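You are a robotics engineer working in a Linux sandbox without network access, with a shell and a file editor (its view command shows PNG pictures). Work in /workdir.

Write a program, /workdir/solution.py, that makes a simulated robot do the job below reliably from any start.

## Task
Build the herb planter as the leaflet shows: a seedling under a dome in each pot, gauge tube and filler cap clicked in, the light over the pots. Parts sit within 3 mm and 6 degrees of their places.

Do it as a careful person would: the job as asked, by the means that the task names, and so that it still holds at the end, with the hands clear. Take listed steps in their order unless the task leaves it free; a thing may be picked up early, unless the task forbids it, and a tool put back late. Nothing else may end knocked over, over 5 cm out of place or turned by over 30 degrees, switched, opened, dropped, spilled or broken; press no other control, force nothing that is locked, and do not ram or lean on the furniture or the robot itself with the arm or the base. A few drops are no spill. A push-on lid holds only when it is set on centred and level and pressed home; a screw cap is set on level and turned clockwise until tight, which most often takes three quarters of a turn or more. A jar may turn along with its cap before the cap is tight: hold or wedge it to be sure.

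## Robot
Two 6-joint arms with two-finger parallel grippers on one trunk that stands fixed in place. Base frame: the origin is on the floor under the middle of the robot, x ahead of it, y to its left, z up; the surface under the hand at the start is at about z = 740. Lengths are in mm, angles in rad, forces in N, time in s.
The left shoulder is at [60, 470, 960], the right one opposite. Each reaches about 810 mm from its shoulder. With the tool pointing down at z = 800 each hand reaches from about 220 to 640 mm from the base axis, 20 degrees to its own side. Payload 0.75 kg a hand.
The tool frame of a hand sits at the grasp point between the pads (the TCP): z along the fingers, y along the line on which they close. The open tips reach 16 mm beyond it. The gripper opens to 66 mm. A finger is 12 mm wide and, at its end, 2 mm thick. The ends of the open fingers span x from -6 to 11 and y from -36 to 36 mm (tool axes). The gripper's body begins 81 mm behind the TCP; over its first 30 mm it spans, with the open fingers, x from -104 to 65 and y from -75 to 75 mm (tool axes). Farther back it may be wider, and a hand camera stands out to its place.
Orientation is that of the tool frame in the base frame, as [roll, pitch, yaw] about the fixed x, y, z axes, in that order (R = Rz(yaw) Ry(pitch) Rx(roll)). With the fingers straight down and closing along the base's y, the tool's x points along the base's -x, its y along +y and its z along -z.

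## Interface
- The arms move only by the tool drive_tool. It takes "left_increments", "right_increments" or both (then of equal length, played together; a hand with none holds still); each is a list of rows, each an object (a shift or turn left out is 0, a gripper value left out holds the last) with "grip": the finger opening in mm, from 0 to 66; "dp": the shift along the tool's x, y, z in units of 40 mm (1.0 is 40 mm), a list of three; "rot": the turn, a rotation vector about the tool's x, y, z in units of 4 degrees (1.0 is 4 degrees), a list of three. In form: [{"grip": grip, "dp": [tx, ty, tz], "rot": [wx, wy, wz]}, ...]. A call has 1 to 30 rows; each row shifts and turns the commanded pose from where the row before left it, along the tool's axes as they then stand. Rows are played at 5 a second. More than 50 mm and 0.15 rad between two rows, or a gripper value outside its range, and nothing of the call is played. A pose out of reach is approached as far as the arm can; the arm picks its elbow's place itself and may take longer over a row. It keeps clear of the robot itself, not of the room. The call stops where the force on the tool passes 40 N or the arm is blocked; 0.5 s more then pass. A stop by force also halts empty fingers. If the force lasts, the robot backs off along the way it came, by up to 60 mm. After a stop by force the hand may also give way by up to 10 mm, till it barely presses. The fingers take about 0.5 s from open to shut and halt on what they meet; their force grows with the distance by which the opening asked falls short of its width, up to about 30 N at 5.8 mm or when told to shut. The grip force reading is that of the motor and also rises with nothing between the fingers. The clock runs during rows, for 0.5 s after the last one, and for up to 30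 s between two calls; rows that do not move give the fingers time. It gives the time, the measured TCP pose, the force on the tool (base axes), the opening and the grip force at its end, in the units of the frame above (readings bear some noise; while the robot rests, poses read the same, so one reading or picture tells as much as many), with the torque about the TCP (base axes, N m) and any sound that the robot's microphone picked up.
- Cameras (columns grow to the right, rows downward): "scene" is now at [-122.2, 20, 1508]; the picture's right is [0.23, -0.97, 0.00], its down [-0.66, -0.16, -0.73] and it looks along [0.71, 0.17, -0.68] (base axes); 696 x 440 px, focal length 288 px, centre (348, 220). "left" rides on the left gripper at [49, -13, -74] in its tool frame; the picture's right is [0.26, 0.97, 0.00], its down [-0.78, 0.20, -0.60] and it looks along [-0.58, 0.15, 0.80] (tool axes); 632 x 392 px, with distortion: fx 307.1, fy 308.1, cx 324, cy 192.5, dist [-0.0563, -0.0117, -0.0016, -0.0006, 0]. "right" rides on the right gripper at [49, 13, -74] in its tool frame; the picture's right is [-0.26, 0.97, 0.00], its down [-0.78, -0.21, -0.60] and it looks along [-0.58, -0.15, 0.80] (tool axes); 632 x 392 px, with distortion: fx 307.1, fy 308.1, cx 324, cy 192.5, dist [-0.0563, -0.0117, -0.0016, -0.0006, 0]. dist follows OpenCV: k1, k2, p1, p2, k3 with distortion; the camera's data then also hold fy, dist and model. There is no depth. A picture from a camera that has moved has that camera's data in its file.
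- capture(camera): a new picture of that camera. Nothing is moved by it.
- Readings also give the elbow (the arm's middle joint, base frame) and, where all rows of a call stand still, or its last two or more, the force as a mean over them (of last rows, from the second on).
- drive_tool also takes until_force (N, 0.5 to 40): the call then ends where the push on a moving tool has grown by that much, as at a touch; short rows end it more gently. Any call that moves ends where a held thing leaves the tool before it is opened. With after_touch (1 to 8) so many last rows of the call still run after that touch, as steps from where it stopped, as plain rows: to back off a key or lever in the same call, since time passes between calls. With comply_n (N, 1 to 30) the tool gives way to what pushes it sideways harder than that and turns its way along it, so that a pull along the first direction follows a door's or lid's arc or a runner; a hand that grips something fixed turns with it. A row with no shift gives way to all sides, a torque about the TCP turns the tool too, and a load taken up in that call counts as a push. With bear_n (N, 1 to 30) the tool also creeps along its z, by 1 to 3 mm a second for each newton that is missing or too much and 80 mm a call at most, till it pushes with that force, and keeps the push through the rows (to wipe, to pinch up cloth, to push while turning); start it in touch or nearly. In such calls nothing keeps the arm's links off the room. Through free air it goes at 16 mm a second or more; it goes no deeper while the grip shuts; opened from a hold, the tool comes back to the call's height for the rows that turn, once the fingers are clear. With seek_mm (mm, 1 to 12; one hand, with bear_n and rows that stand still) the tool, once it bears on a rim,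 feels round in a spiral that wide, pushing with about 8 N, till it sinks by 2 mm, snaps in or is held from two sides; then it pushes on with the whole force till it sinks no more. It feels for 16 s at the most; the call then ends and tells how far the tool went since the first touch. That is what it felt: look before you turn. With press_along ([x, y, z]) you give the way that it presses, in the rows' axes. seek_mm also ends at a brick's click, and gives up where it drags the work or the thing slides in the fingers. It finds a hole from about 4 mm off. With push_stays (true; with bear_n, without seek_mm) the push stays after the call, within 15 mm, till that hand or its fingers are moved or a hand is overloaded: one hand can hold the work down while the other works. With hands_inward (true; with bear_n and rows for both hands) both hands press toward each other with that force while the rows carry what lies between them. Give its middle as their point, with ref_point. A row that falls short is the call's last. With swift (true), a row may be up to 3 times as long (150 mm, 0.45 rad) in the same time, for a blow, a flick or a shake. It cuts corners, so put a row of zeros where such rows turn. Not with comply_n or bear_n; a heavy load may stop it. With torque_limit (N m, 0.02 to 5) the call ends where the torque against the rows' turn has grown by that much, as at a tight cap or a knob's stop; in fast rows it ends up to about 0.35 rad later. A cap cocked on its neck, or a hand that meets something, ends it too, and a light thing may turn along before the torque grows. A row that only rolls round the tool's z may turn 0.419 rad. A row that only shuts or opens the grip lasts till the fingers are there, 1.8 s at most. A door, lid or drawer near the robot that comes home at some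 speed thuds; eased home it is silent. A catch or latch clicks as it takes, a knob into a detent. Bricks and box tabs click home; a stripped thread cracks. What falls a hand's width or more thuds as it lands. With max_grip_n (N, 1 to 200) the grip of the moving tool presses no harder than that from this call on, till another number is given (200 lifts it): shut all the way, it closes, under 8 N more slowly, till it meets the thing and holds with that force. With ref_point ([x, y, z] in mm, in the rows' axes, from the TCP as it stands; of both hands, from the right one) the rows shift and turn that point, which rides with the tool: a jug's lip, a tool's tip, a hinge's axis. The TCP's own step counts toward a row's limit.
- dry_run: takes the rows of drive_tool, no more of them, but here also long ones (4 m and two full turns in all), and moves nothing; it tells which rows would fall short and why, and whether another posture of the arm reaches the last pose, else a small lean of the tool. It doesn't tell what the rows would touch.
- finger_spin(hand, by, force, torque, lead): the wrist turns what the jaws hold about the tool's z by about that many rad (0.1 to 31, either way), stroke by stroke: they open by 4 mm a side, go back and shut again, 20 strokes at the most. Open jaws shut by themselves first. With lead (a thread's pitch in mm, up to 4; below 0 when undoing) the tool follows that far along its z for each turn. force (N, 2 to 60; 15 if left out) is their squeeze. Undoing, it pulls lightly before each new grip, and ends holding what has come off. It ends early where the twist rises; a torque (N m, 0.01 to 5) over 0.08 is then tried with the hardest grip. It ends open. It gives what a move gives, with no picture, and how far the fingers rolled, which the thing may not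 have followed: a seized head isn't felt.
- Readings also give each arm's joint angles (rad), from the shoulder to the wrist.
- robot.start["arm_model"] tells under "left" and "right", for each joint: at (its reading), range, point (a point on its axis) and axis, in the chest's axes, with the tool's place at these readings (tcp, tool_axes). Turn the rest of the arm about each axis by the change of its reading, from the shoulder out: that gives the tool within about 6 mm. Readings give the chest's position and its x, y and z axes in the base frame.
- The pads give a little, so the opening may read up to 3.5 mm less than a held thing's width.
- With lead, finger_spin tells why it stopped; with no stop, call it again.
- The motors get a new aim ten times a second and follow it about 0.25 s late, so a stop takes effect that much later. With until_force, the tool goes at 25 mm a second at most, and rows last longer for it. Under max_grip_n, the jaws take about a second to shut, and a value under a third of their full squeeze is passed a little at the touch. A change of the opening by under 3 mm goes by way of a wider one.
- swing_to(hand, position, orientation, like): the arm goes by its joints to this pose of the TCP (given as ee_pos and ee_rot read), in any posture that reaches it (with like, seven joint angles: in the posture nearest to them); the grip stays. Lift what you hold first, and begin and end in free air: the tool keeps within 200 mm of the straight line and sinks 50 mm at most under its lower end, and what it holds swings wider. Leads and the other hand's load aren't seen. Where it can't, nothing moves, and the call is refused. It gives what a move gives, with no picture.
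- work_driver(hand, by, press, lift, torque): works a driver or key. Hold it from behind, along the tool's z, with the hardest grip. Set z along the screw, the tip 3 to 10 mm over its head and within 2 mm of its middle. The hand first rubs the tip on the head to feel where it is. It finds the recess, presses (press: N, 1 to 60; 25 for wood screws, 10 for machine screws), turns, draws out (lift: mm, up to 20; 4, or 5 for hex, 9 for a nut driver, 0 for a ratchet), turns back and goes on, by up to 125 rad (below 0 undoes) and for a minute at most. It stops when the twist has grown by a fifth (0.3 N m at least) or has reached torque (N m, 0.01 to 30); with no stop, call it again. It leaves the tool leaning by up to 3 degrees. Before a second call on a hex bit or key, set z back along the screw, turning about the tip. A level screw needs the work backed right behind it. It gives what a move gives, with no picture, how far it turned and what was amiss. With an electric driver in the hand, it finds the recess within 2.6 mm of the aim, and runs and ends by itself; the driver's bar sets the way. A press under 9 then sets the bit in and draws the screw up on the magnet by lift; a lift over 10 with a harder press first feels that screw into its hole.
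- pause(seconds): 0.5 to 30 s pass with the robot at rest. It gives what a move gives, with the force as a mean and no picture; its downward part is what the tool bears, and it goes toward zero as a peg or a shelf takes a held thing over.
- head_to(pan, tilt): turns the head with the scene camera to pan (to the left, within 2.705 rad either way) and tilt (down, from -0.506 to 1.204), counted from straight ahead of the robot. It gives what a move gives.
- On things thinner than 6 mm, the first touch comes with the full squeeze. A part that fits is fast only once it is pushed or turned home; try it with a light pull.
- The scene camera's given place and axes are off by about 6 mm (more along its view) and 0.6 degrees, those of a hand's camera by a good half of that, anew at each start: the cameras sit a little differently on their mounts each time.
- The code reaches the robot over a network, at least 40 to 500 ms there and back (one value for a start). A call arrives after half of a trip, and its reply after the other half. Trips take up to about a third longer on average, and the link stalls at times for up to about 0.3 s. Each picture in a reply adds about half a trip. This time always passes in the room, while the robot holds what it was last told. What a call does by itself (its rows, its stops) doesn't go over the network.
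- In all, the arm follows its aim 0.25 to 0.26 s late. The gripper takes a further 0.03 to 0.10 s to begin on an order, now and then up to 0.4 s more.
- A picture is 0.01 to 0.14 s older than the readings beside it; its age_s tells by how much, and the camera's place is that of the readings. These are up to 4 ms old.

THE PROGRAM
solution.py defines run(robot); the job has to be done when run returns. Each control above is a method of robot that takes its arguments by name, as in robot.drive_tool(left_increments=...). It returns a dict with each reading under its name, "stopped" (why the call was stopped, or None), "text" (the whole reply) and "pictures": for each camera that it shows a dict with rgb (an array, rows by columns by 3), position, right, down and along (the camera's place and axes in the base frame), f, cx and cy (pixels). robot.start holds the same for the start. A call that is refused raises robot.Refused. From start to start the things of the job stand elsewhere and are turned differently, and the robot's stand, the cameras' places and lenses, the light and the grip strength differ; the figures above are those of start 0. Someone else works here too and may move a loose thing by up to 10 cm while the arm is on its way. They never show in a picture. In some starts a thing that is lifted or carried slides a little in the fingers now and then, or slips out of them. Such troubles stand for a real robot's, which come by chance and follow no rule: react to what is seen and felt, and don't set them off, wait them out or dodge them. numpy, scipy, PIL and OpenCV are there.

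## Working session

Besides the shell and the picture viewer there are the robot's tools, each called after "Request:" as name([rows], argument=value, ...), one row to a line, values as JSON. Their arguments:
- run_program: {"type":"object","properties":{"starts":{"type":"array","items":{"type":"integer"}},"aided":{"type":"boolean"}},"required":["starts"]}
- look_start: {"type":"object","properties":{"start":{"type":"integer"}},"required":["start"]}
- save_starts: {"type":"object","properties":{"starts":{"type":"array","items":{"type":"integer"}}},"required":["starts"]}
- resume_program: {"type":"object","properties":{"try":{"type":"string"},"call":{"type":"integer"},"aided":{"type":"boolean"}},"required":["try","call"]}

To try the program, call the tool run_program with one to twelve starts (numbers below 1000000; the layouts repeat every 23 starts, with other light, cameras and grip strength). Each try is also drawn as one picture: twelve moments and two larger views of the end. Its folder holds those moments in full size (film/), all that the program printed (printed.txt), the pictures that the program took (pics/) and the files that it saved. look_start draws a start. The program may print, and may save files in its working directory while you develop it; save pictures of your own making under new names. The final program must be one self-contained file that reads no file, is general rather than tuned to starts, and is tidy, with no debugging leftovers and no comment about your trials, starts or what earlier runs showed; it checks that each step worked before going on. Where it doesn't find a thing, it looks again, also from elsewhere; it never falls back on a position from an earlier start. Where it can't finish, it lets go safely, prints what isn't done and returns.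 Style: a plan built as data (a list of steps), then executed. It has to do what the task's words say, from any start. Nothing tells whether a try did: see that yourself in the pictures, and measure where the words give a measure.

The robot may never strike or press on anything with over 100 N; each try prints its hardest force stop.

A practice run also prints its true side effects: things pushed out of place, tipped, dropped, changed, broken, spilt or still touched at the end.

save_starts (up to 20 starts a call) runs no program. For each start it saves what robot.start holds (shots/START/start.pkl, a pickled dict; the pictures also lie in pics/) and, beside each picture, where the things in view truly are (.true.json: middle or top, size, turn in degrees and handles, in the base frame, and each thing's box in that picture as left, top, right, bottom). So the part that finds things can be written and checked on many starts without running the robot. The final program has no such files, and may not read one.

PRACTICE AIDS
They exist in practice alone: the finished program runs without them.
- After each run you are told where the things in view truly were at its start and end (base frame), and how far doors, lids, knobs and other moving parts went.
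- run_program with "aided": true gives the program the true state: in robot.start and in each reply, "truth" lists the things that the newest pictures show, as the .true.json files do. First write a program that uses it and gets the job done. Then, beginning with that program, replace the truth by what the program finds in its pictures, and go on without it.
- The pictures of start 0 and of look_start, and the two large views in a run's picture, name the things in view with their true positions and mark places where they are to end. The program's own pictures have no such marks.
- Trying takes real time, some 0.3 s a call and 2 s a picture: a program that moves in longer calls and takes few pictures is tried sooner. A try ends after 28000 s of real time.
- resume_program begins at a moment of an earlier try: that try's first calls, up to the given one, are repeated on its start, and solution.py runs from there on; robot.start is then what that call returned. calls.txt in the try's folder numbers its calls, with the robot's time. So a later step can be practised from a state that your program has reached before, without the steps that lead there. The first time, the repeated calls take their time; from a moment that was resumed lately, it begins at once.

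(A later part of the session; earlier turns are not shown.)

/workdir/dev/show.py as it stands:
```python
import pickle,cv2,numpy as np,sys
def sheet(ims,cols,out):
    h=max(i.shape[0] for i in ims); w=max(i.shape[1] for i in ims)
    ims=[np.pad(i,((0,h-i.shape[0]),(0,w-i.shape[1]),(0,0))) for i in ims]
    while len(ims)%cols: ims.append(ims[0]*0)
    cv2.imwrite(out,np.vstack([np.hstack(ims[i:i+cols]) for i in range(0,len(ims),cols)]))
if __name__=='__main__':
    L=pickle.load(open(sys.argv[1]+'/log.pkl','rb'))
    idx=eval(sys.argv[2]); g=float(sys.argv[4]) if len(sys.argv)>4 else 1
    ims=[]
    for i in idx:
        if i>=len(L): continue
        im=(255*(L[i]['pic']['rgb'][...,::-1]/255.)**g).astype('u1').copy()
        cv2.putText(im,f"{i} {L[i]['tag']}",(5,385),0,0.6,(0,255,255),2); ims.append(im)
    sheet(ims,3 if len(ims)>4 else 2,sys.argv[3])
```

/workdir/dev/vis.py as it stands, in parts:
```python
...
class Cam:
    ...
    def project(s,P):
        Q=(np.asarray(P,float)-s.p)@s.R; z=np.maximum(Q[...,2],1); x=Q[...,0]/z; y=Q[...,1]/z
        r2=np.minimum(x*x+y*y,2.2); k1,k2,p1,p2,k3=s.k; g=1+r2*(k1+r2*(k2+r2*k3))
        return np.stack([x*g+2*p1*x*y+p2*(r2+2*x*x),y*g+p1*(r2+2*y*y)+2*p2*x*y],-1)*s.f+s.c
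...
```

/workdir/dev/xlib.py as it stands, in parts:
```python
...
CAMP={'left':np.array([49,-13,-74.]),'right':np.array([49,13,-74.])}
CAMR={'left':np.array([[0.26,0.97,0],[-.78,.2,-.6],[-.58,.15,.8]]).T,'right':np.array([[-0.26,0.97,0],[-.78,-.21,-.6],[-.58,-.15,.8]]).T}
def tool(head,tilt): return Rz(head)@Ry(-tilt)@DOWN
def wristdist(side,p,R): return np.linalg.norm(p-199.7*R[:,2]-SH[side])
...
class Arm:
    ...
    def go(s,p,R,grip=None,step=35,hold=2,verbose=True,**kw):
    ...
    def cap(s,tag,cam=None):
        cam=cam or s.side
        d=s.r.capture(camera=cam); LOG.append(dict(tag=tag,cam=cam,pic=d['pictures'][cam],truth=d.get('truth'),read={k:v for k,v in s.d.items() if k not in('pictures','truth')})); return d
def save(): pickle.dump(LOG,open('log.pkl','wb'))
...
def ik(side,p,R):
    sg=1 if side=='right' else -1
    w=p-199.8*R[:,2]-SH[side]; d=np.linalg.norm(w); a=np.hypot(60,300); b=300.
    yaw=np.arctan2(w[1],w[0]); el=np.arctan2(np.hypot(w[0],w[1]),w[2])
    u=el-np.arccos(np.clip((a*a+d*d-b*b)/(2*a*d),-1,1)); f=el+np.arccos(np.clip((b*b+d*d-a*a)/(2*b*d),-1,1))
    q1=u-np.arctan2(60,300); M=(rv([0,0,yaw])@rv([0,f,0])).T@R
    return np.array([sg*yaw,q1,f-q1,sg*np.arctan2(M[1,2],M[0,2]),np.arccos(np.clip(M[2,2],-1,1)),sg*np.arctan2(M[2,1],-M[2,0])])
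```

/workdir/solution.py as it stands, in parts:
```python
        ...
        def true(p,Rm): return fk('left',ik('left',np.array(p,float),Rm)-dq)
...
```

View /tmp/a.png

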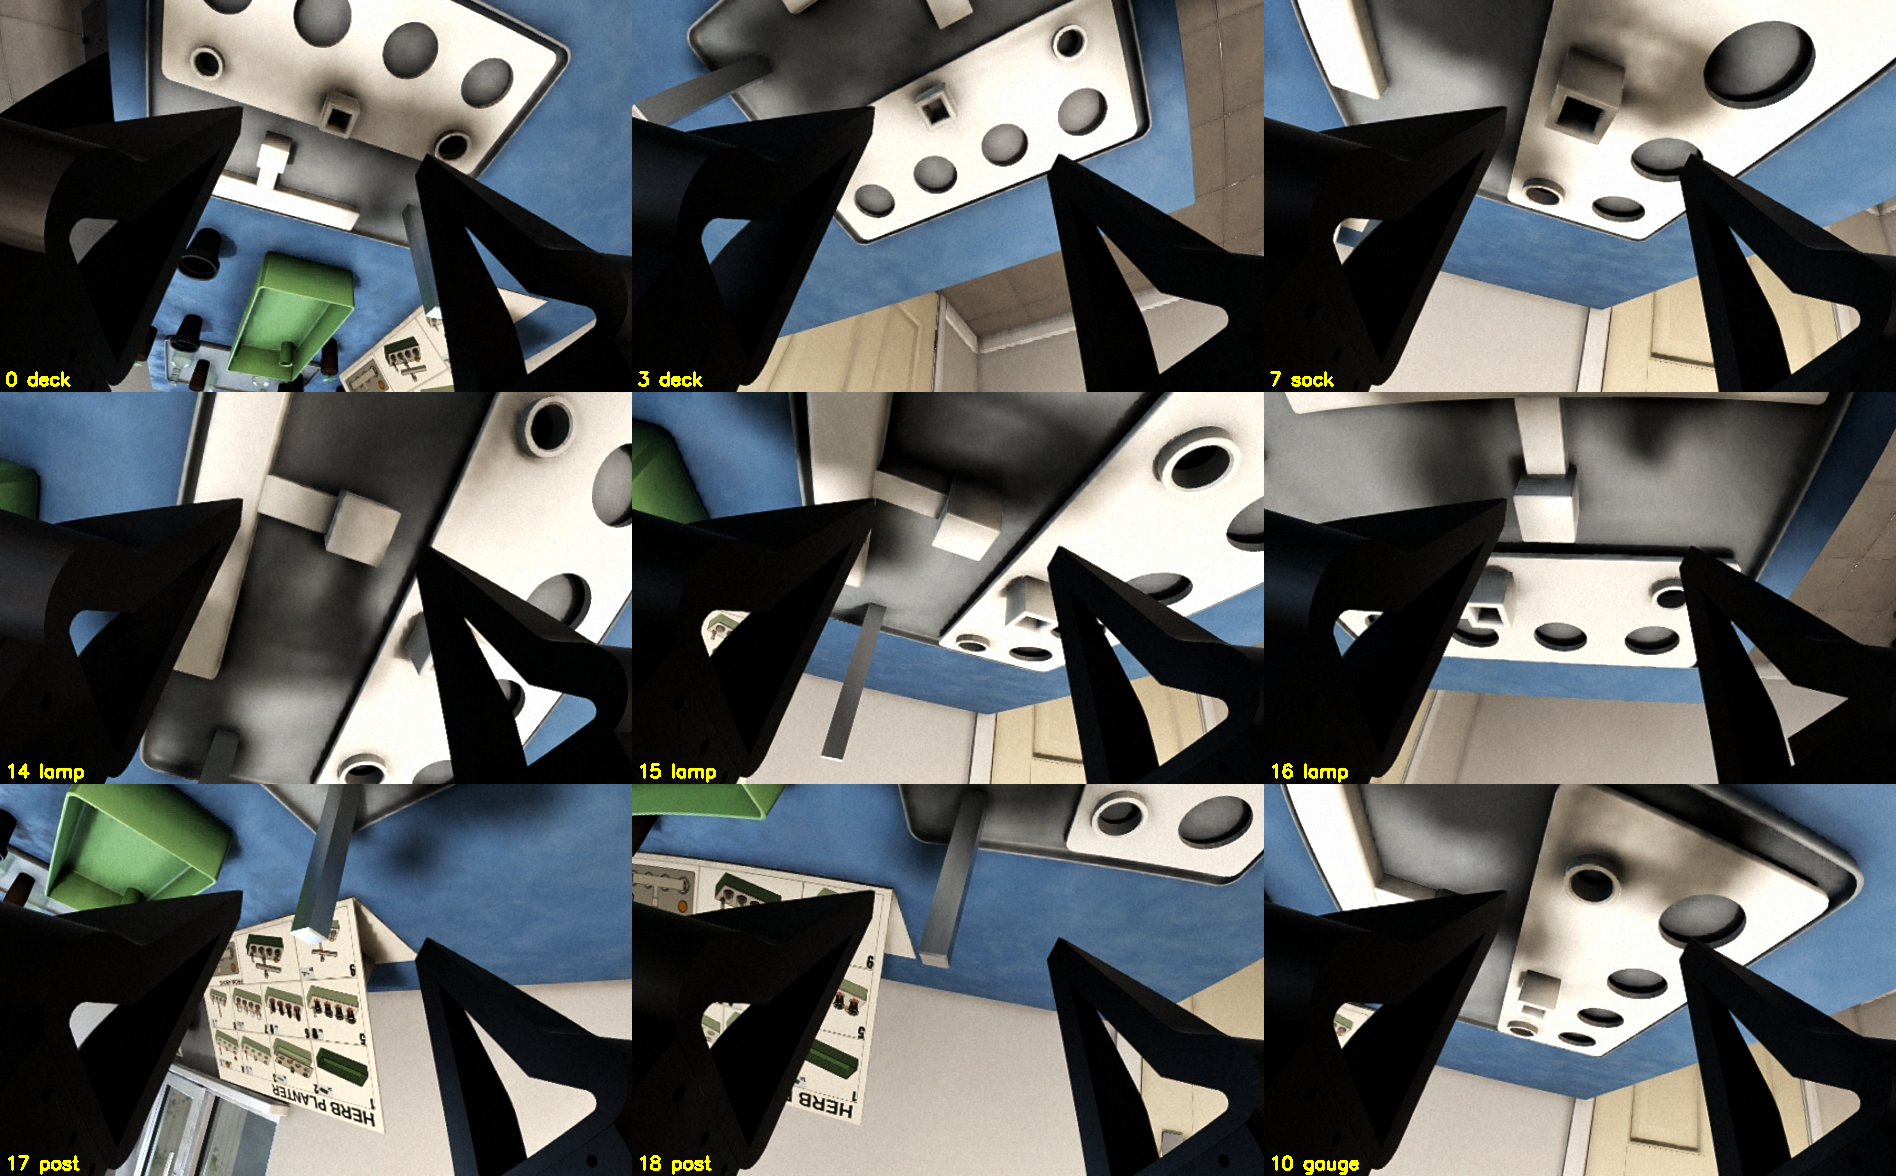

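View /tmp/b.png

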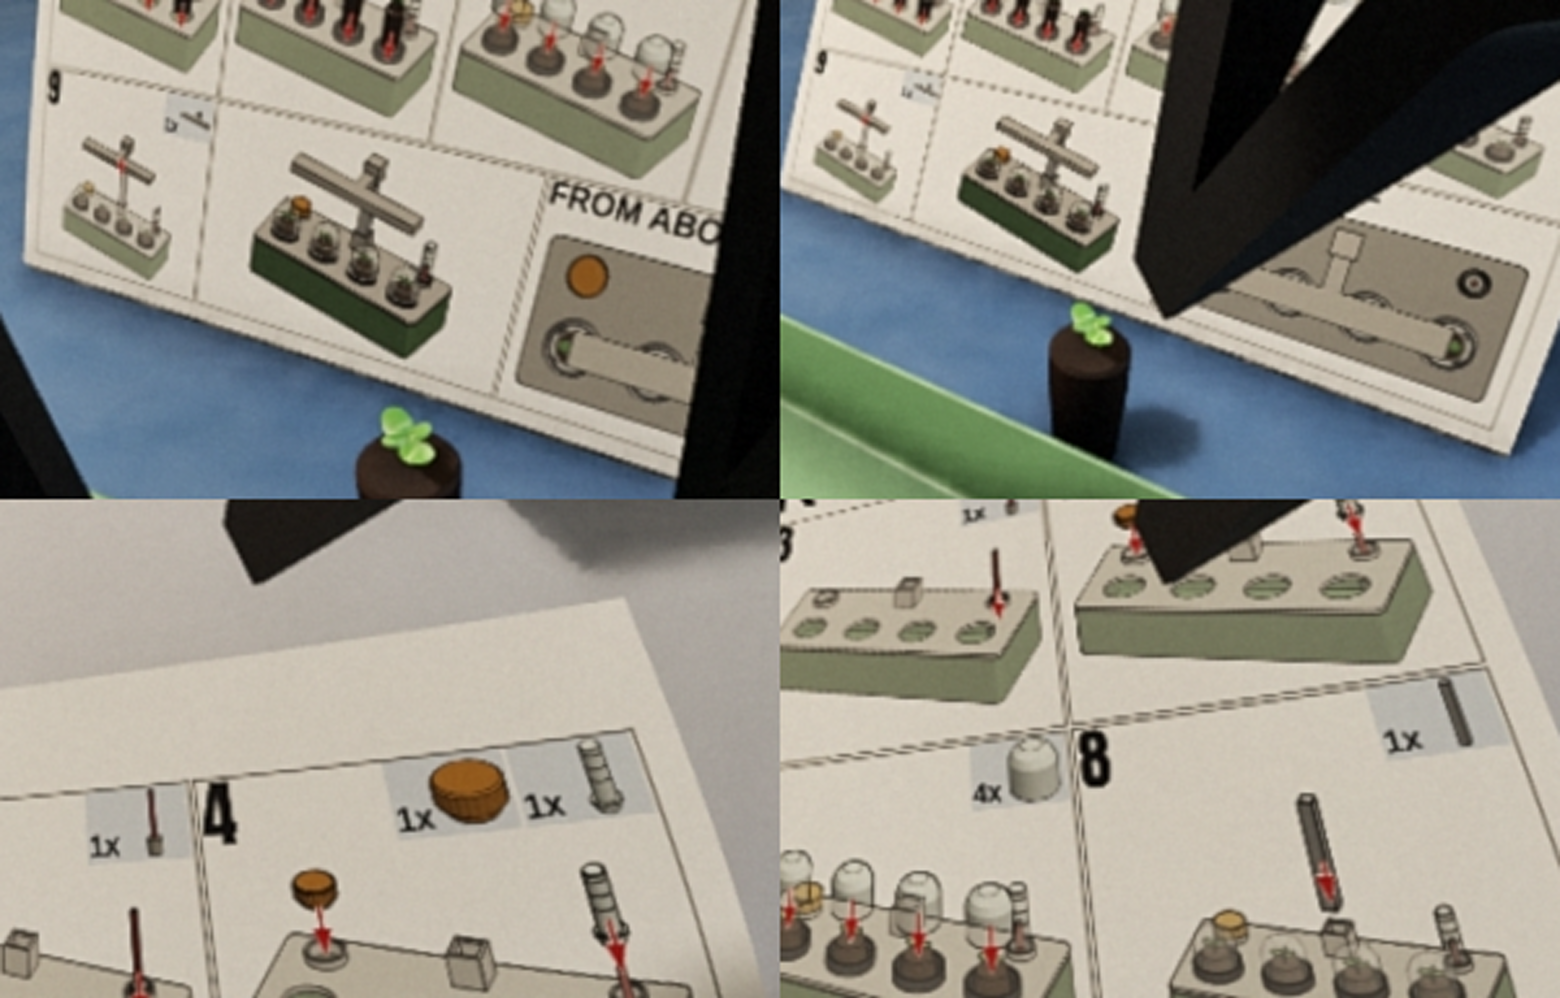

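```bash
cd /workdir; df -h /workdir | tail -1; du -sh runs shots; cat runs/009_start19/solution.py; python3 dev/show.py runs/009_start19 "[1,3,4,5,6,7,8,9,10,11,12,13]" /tmp/a.png 1; python3 - <<'E'
import pickle,json,glob
for s in range(23):
    d=pickle.load(open(f'shots/{s}/start.pkl','rb'))
    T={}
    for f in glob.glob(f'shots/{s}/pics/*.true.json'):
        for t in json.load(open(f))['things']: T[(t['name'],tuple(t['centre']))]=t
    o=[(k[0][-6:],[int(v) for v in t['centre']],int(t['yaw'])) for k,t in T.items() if k[0] in('planter trough','planter deck','light post','level float')]
    print(s,d['chest position'],*o)
E
```

```text
/dev/vda        252G  1.7G   80G   3% /
181M	runs
79M	shots
import sys; sys.path.insert(0,'/workdir/dev')
from xlib import *
def run(robot):
    t0=time.time(); print('t0',time.strftime('%X'))
    L=Arm(robot,'left'); R=Arm(robot,'right')
    L.go([170,560,1020],tool(30,0),verbose=False); R.go([170,-560,1020],tool(-30,0),verbose=False)
    print(time.time()-t0,R.d['clock'])
    for pan,tilt in ((0,0.85),(-0.45,0.8),(0.45,0.8)):
        robot.head_to(pan=pan,tilt=tilt); R.cap('scene','scene')
    print(time.time()-t0)
    # survey views with each hand
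    for A,sg in ((R,1),(L,-1)):
        for (x,y,z),h,t in (((330,-420,1010),0,-15),((520,-420,1000),0,-10),((520,-250,1010),40,0),((340,-200,1010),20,-15),((400,-60,1000),80,0),((450,-80,1000),-10,5),((430,-130,930),50,25)):
            A.go([x,y*sg,z],tool(h*sg,t),verbose=False,step=48); A.cap('survey')
        A.go([170,-560*sg,1020],tool(-30*sg,0),verbose=False,step=48)
    print('t1',time.strftime('%X'),time.time()-t0,L.d['clock'])
    save()
0 [0.1, 0.2, 960.0] ('trough', [522, -31, 770], -91) ('r deck', [480, 384, 763], 180) (' float', [568, -444, 788], -91) ('t post', [604, 250, 809], -90)
1 [-0.1, -0.2, 959.9] ('trough', [508, 68, 770], -83) ('r deck', [567, 524, 765], -169) (' float', [565, -340, 788], -90) ('t post', [602, 367, 809], -84)
2 [-0.1, -0.1, 960.0] ('trough', [450, 67, 770], -92) ('r deck', [444, 445, 763], -179) (' float', [515, -390, 788], -90) ('t post', [571, 313, 809], -89)
3 [0.1, -0.0, 960.1] ('trough', [457, -35, 770], -93) ('r deck', [535, 431, 763], 169) (' float', [565, -440, 788], -90) ('t post', [634, 278, 809], -101)
4 [0.0, 0.0, 960.1] ('trough', [495, 36, 770], -93) ('r deck', [459, 460, 765], -2) (' float', [565, -390, 788], -90) ('t post', [612, 283, 809], -93)
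5 [-0.1, -0.1, 960.0] ('trough', [414, 31, 770], -88) ('r deck', [510, 461, 765], 153) (' float', [515, -390, 788], -90) ('t post', [547, 279, 809], -90)
6 [-0.0, -0.0, 960.0] ('trough', [512, 18, 770], -90) ('r deck', [483, 443, 763], -179) (' float', [553, -386, 788], -89) ('t post', [610, 312, 809], -89)
7 [-0.1, -0.0, 959.9] ('trough', [416, 97, 770], -34) ('r deck', [476, 457, 763], 174) (' float', [515, -390, 788], -90) ('t post', [588, 312, 809], -96)
8 [-0.0, -0.0, 959.9] ('trough', [497, 89, 770], -93) ('r deck', [467, 490, 763], 177) (' float', [565, -340, 788], -90) ('t post', [585, 350, 809], -93)
9 [-0.0, -0.0, 959.8] ('trough', [492, 88, 770], -94) ('r deck', [501, 515, 765], 26) (' float', [565, -340, 788], -90) ('t post', [598, 336, 809], -85)
10 [-0.1, -0.1, 960.0] ('trough', [502, -29, 770], -87) ('r deck', [486, 434, 765], -180) (' float', [565, -440, 788], -90) ('t post', [651, 258, 809], -90)
11 [0.0, 0.0, 960.1] ('trough', [455, 75, 770], -90) ('r deck', [417, 535, 764], 37) (' float', [515, -340, 788], -90) ('t post', [560, 315, 809], -90)
12 [0.2, -0.1, 960.1] ('trough', [457, 51, 770], -77) ('r deck', [485, 454, 763], 177) (' float', [515, -390, 788], -90) ('t post', [603, 314, 809], -93)
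13 [-0.0, 0.1, 960.1] ('trough', [501, 79, 770], -90) ('r deck', [598, 471, 765], 179) (' float', [565, -340, 788], -90) ('t post', [609, 314, 809], -94)
14 [0.1, 0.0, 960.4] ('trough', [429, 99, 770], -3) ('r deck', [455, 574, 763], -169) (' float', [515, -290, 788], -90) ('t post', [603, 467, 809], -79)
15 [-0.1, -0.1, 960.0] ('trough', [510, 140, 770], 7) ('r deck', [539, 532, 765], -20) (' float', [565, -290, 788], -90) ('t post', [608, 341, 809], -91)
16 [-0.2, 0.0, 960.0] ('trough', [381, 143, 770], 106) ('r deck', [485, 593, 765], 21) (' float', [515, -290, 788], -90) ('t post', [565, 379, 809], -91)
17 [-0.0, -0.0, 960.1] ('trough', [465, 43, 770], -94) ('r deck', [414, 432, 763], 180) (' float', [515, -390, 788], -90) ('t post', [538, 298, 809], -90)
18 [-0.0, 0.1, 960.1] ('trough', [565, 18, 770], -84) ('r deck', [511, 454, 765], 19) (' float', [565, -390, 788], -90) ('t post', [591, 279, 809], -88)
19 [0.0, -0.2, 959.9] ('trough', [473, 176, 770], 179) ('r deck', [493, 460, 763], 177) (' float', [559, -351, 788], -91) ('t post', [612, 321, 809], -93)
20 [0.1, -0.1, 959.9] ('trough', [439, 109, 770], -34) ('r deck', [400, 529, 765], -172) (' float', [504, -281, 788], -91) ('t post', [562, 369, 809], -82)
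21 [-0.1, -0.1, 959.9] ('trough', [440, 26, 770], -89) ('r deck', [421, 392, 763], 178) (' float', [515, -390, 788], -90) ('t post', [541, 255, 809], -92)
22 [-0.0, -0.0, 960.0] ('trough', [492, 20, 770], -86) ('r deck', [574, 438, 765], -166) (' float', [565, -440, 788], -90) ('t post', [609, 276, 809], -85)
```

View /tmp/a.png

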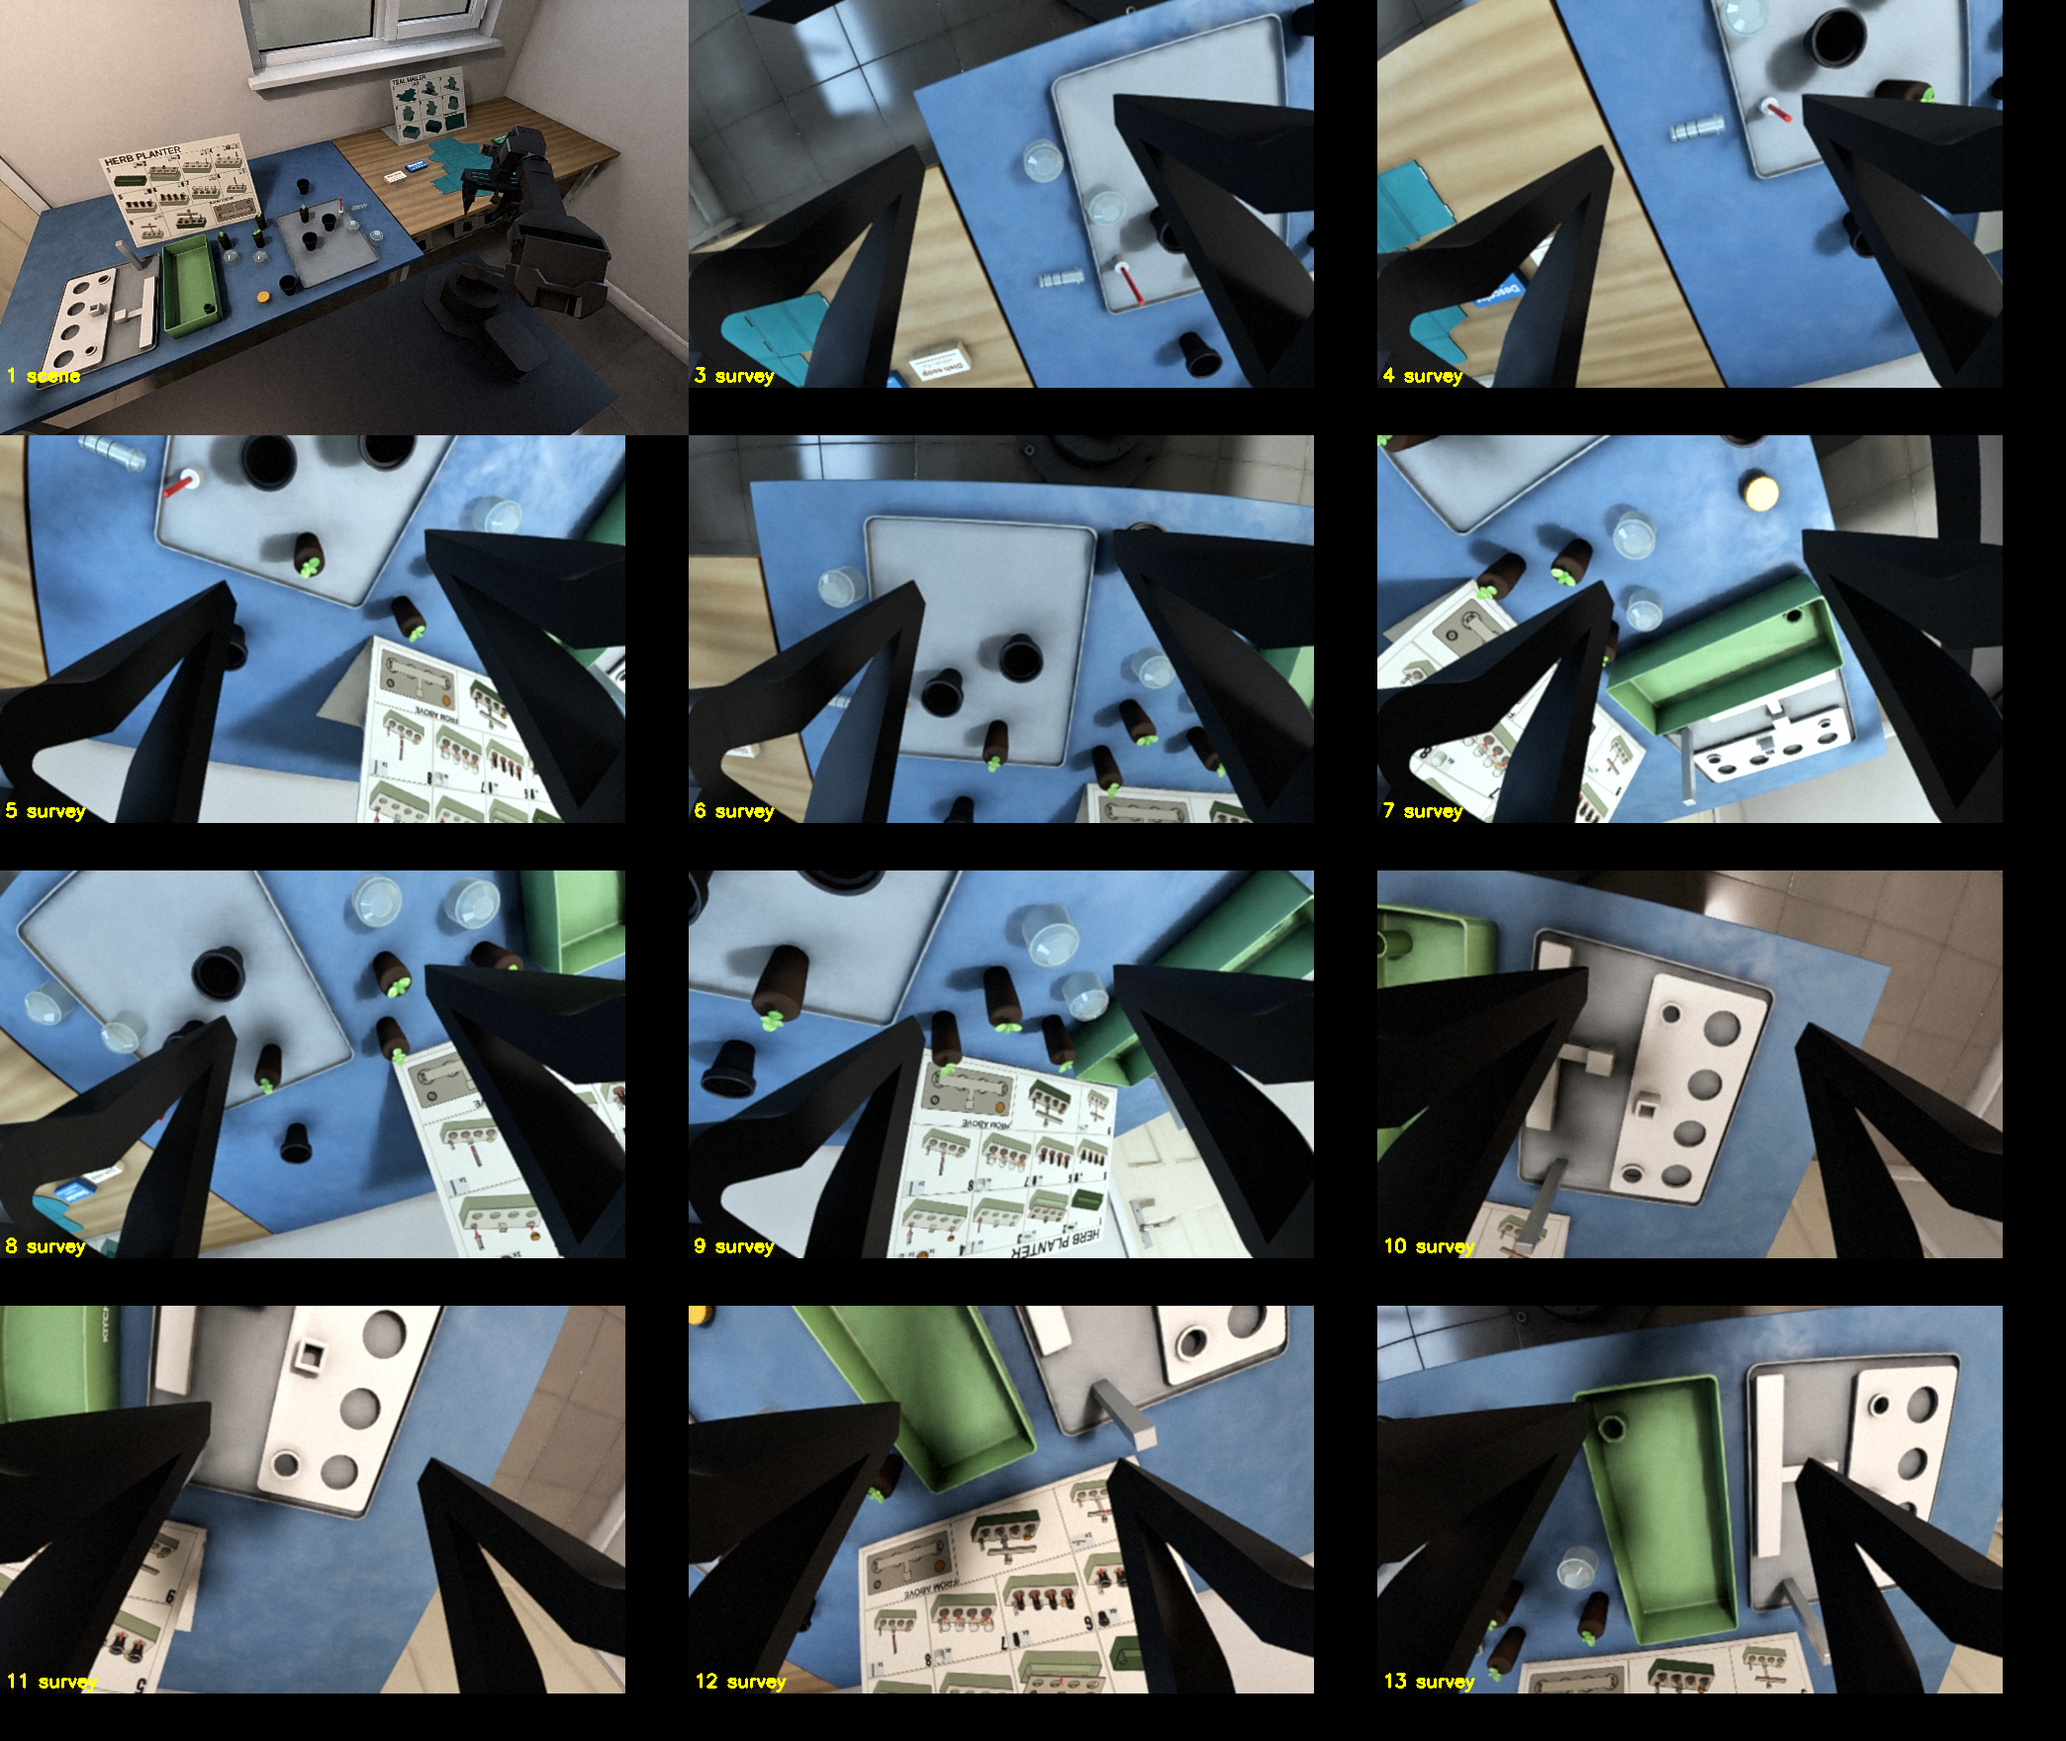

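```bash
cd /workdir; cat > dev/design.py <<'E'
import sys; sys.path.insert(0,'/workdir/dev')
from vis import *; from xlib import *
rng=np.random.default_rng(1)
L=pickle.load(open('runs/009_start19/log.pkl','rb'))
m=np.max([l['pic']['rgb'].max(2) for l in L[3:10]],0); bad=cv2.dilate((cv2.medianBlur(m,5)<100).astype('u1'),np.ones((31,31)))
bad[250:,:200]=1
cam=Cam(L[3]['pic'])
def design(n,x0,x1,y0,y1,need):
    X,Y=np.meshgrid(np.arange(x0,x1,25),np.arange(y0,y1,25),indexing='ij'); P=np.stack([X,Y,0*X+765],-1).reshape(-1,3)
    C=[]
    while len(C)<2500:
        p=np.array([rng.integers(25,61)*10,rng.integers(-60,10)*10,rng.integers(98,106)*10.]); h=rng.integers(-8,16)*10; t=rng.integers(-6,4)*5
        R=tool(h,t)
        if not 380<wristdist('right',p,R)<580: continue
        q=ik('right',p,R)
        if q[4]<.5 or q[4]>2.05 or abs(q[5])>1.9 or abs(q[3])>1.0: continue
        cam.p=p+R@CAMP['right']; cam.R=R@CAMR['right']; uv=cam.project(P).round().astype(int); d=np.linalg.norm(P-cam.p,axis=1)
        ok=(uv>20).all(1)&(uv<[612,372]).all(1)&((P-cam.p)@cam.R[:,2]>50); ok[ok]=bad[uv[ok,1],uv[ok,0]]==0
        C.append((p,h,t,q,ok*np.clip((620-d)/220,0,1)))
    W=np.array([c[4] for c in C]); sel=list(rng.integers(0,len(C),n))
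    for it in range(5):
        for k in range(n):
            o=W[sel].sum(0)-W[sel[k]]; sel[k]=int(np.argmin(np.exp(-need*(o+W)).sum(1)))
    sel.sort(key=lambda i:-C[i][3][0])
    for i in sel: print(C[i][0],C[i][1],C[i][2],C[i][3].round(2))
    print(np.minimum(9,W[sel].sum(0).round()).astype(int).reshape(X.shape)[::-2,::-1])
design(10,225,800,-625,300,.9)
design(7,225,750,-725,100,.9)
E
python3 dev/design.py
```

```text
[350.   0. 980.] 40 10 [ 1.04  0.6   0.96 -0.06  1.42  0.34]
[350. -80. 980.] 110 -10 [ 0.99  0.54  1.06 -0.14  1.64 -0.93]
[ 370. -120. 1000.] 110 -15 [ 0.94  0.49  1.09 -0.22  1.7  -1.  ]
[ 260. -210. 1030.] 10 -10 [ 0.85 -0.01  1.7   0.11  1.59  0.67]
[460. -70. 980.] 70 15 [ 0.74  0.6   0.97  0.12  1.34 -0.49]
[ 500. -170.  990.] 70 0 [ 0.6   0.68  0.78  0.    1.68 -0.62]
[ 470. -290.  980.] -40 -10 [0.35 0.38 1.32 0.15 1.53 1.03]
[ 540. -370.  980.] 40 -10 [ 0.24  0.61  0.94 -0.08  1.74 -0.47]
[ 370. -540. 1040.] 100 -20 [-0.01 -0.2   1.89 -0.35  1.39 -1.7 ]
[ 440. -530. 1010.] 110 -15 [-0.03  0.03  1.73 -0.25  1.29 -1.89]
[[0 0 0 1 1 0 1 1 1 1 1 0 1 1 1 1 1 2 1 2 2 2 2 2 1 1 2 1 1 2 2 1 1 1 2 1
  1]
 [0 1 1 1 1 1 1 1 1 2 1 2 3 2 2 2 2 2 2 2 2 2 2 2 2 2 2 2 2 2 2 2 2 3 3 2
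  2]
 [1 1 1 1 2 2 2 3 2 2 2 2 4 4 3 3 3 3 5 3 3 3 2 2 1 2 2 2 2 2 2 3 3 3 3 2
  2]
 [1 1 1 2 2 2 2 2 3 4 2 3 4 4 4 4 4 4 5 3 3 2 2 1 2 2 2 2 2 2 3 3 4 4 3 2
  2]
 [1 1 2 2 2 2 3 3 3 3 4 3 3 4 4 6 4 5 5 4 2 2 2 3 3 2 2 2 2 2 2 3 4 4 3 2
  1]
 [1 2 2 2 2 3 3 3 3 3 3 3 4 4 5 5 4 4 4 5 4 3 3 4 4 4 4 3 3 3 2 2 2 3 3 2
  1]
 [1 1 2 2 3 3 3 3 2 2 2 2 3 4 4 5 4 4 4 3 4 4 4 4 5 5 3 3 3 3 2 2 2 2 2 1
  1]
 [1 1 1 1 2 3 3 3 4 4 4 3 3 3 5 5 3 3 4 3 3 3 4 4 4 3 3 2 2 2 2 2 2 2 2 2
  1]
 [1 1 1 2 2 2 3 4 4 4 3 3 2 3 3 3 3 2 3 2 2 2 3 4 3 3 3 3 3 2 2 2 2 2 2 2
  1]
 [1 1 2 2 3 4 4 3 3 2 2 3 3 3 2 2 3 2 3 2 2 2 2 3 2 3 3 3 4 4 3 3 3 2 2 2
  1]
 [1 2 2 1 2 3 3 2 3 3 3 4 4 3 1 1 1 2 3 3 2 2 2 3 3 3 4 3 3 3 3 2 1 1 2 3
  1]
 [1 1 1 1 1 2 2 2 3 3 3 2 1 1 1 2 2 1 3 3 2 2 2 2 2 2 2 2 2 2 2 2 1 1 3 2
  2]]
[320. -50. 990.] 10 -10 [0.97 0.6  0.93 0.13 1.73 0.8 ]
[ 440. -140. 1010.] 130 -25 [ 0.88  0.57  0.97 -0.43  1.68 -1.42]
[ 310. -140. 1040.] 10 -20 [0.82 0.38 1.15 0.22 1.88 0.69]
[ 410. -360. 1050.] 30 -25 [ 0.35  0.31  1.24 -0.08  2.01 -0.2 ]
[ 420. -380. 1010.] 20 -20 [ 0.26  0.28  1.4  -0.03  1.81 -0.09]
[ 450. -450.  990.] -30 -15 [-0.01  0.27  1.46  0.13  1.63  0.5 ]
[ 540. -440. 1020.] -50 -20 [-0.04  0.64  0.78  0.27  1.94  0.9 ]
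[[1 1 1 1 1 1 1 1 2 1 1 1 1 2 2 2 1 1 1 1 1 1 2 2 2 2 2 2 1 1 1 1 1]
 [1 1 2 2 2 2 2 2 3 3 2 2 2 2 3 3 3 2 2 2 2 2 3 3 2 2 2 2 2 2 1 1 1]
 [1 1 1 1 1 3 3 3 3 4 4 3 2 2 2 3 3 3 2 2 2 4 3 2 2 2 2 2 2 2 2 2 1]
 [1 1 1 2 2 2 2 3 3 3 3 4 3 4 4 2 3 3 3 3 3 4 3 2 2 2 2 2 2 2 2 2 2]
 [1 1 2 2 2 2 3 3 3 4 4 3 3 3 4 4 3 3 3 3 4 4 3 2 2 2 2 2 3 3 3 3 2]
 [2 2 2 3 3 3 3 3 3 3 2 3 3 3 3 2 3 3 4 4 4 4 3 2 2 1 3 3 2 1 1 1 1]
 [1 2 2 2 3 3 3 3 3 2 2 2 2 3 2 1 2 2 3 5 5 4 4 4 3 3 2 2 2 2 1 1 1]
 [1 1 2 2 2 3 3 3 3 2 1 1 2 3 2 3 3 3 3 3 4 4 5 4 4 4 2 2 2 2 1 1 1]
 [2 2 2 2 2 2 3 3 4 3 3 3 3 3 3 3 4 4 4 2 2 3 3 3 3 3 2 2 1 1 1 1 0]
 [2 2 3 3 3 2 3 3 3 3 3 3 3 3 3 4 4 4 2 1 1 1 1 1 2 2 2 2 2 2 1 1 1]
 [1 2 2 2 2 2 2 1 2 2 2 1 1 1 1 1 1 1 1 1 1 1 1 1 1 1 2 2 1 1 1 1 1]]
```

```bash
cd /workdir; cat > solution.py <<'E'
import sys; sys.path.insert(0,'/workdir/dev')
from xlib import *
RS=[(350,0,980,40,10),(370,-110,1000,110,-15),(460,-70,980,70,15),(320,-80,1000,10,-15),(260,-210,1030,10,-10),(500,-170,990,70,0),(470,-290,980,-40,-10),(540,-370,980,40,-10),(440,-530,1010,110,-15),(370,-400,1030,20,-25)]
LS=[(310,-180,1040,10,-20),(320,-50,990,10,-10),(400,-100,980,70,10),(440,-140,1010,130,-25),(410,-360,1050,30,-25),(540,-440,1020,-50,-20),(450,-450,990,-30,-15),(400,-380,980,-85,5)]
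def run(robot):
    L=Arm(robot,'left'); R=Arm(robot,'right')
    L.go([170,560,1020],tool(30,0),verbose=False); R.go([170,-560,1020],tool(-30,0),verbose=False)
    robot.head_to(pan=0,tilt=.85); R.cap('scene','scene')
    for A,sg,S in ((R,1,RS),(L,-1,LS)):
        A.go([300,-250*sg,1020],tool(20*sg,0),verbose=False,step=48,hold=0)
        for x,y,z,h,t in S:
            A.go([x,y*sg,z],tool(h*sg,t),verbose=False,step=48); A.cap('survey')
        A.go([170,-560*sg,1020],tool(-30*sg,0),verbose=False,step=48)
    save()
E
```

```text
(no output)
```

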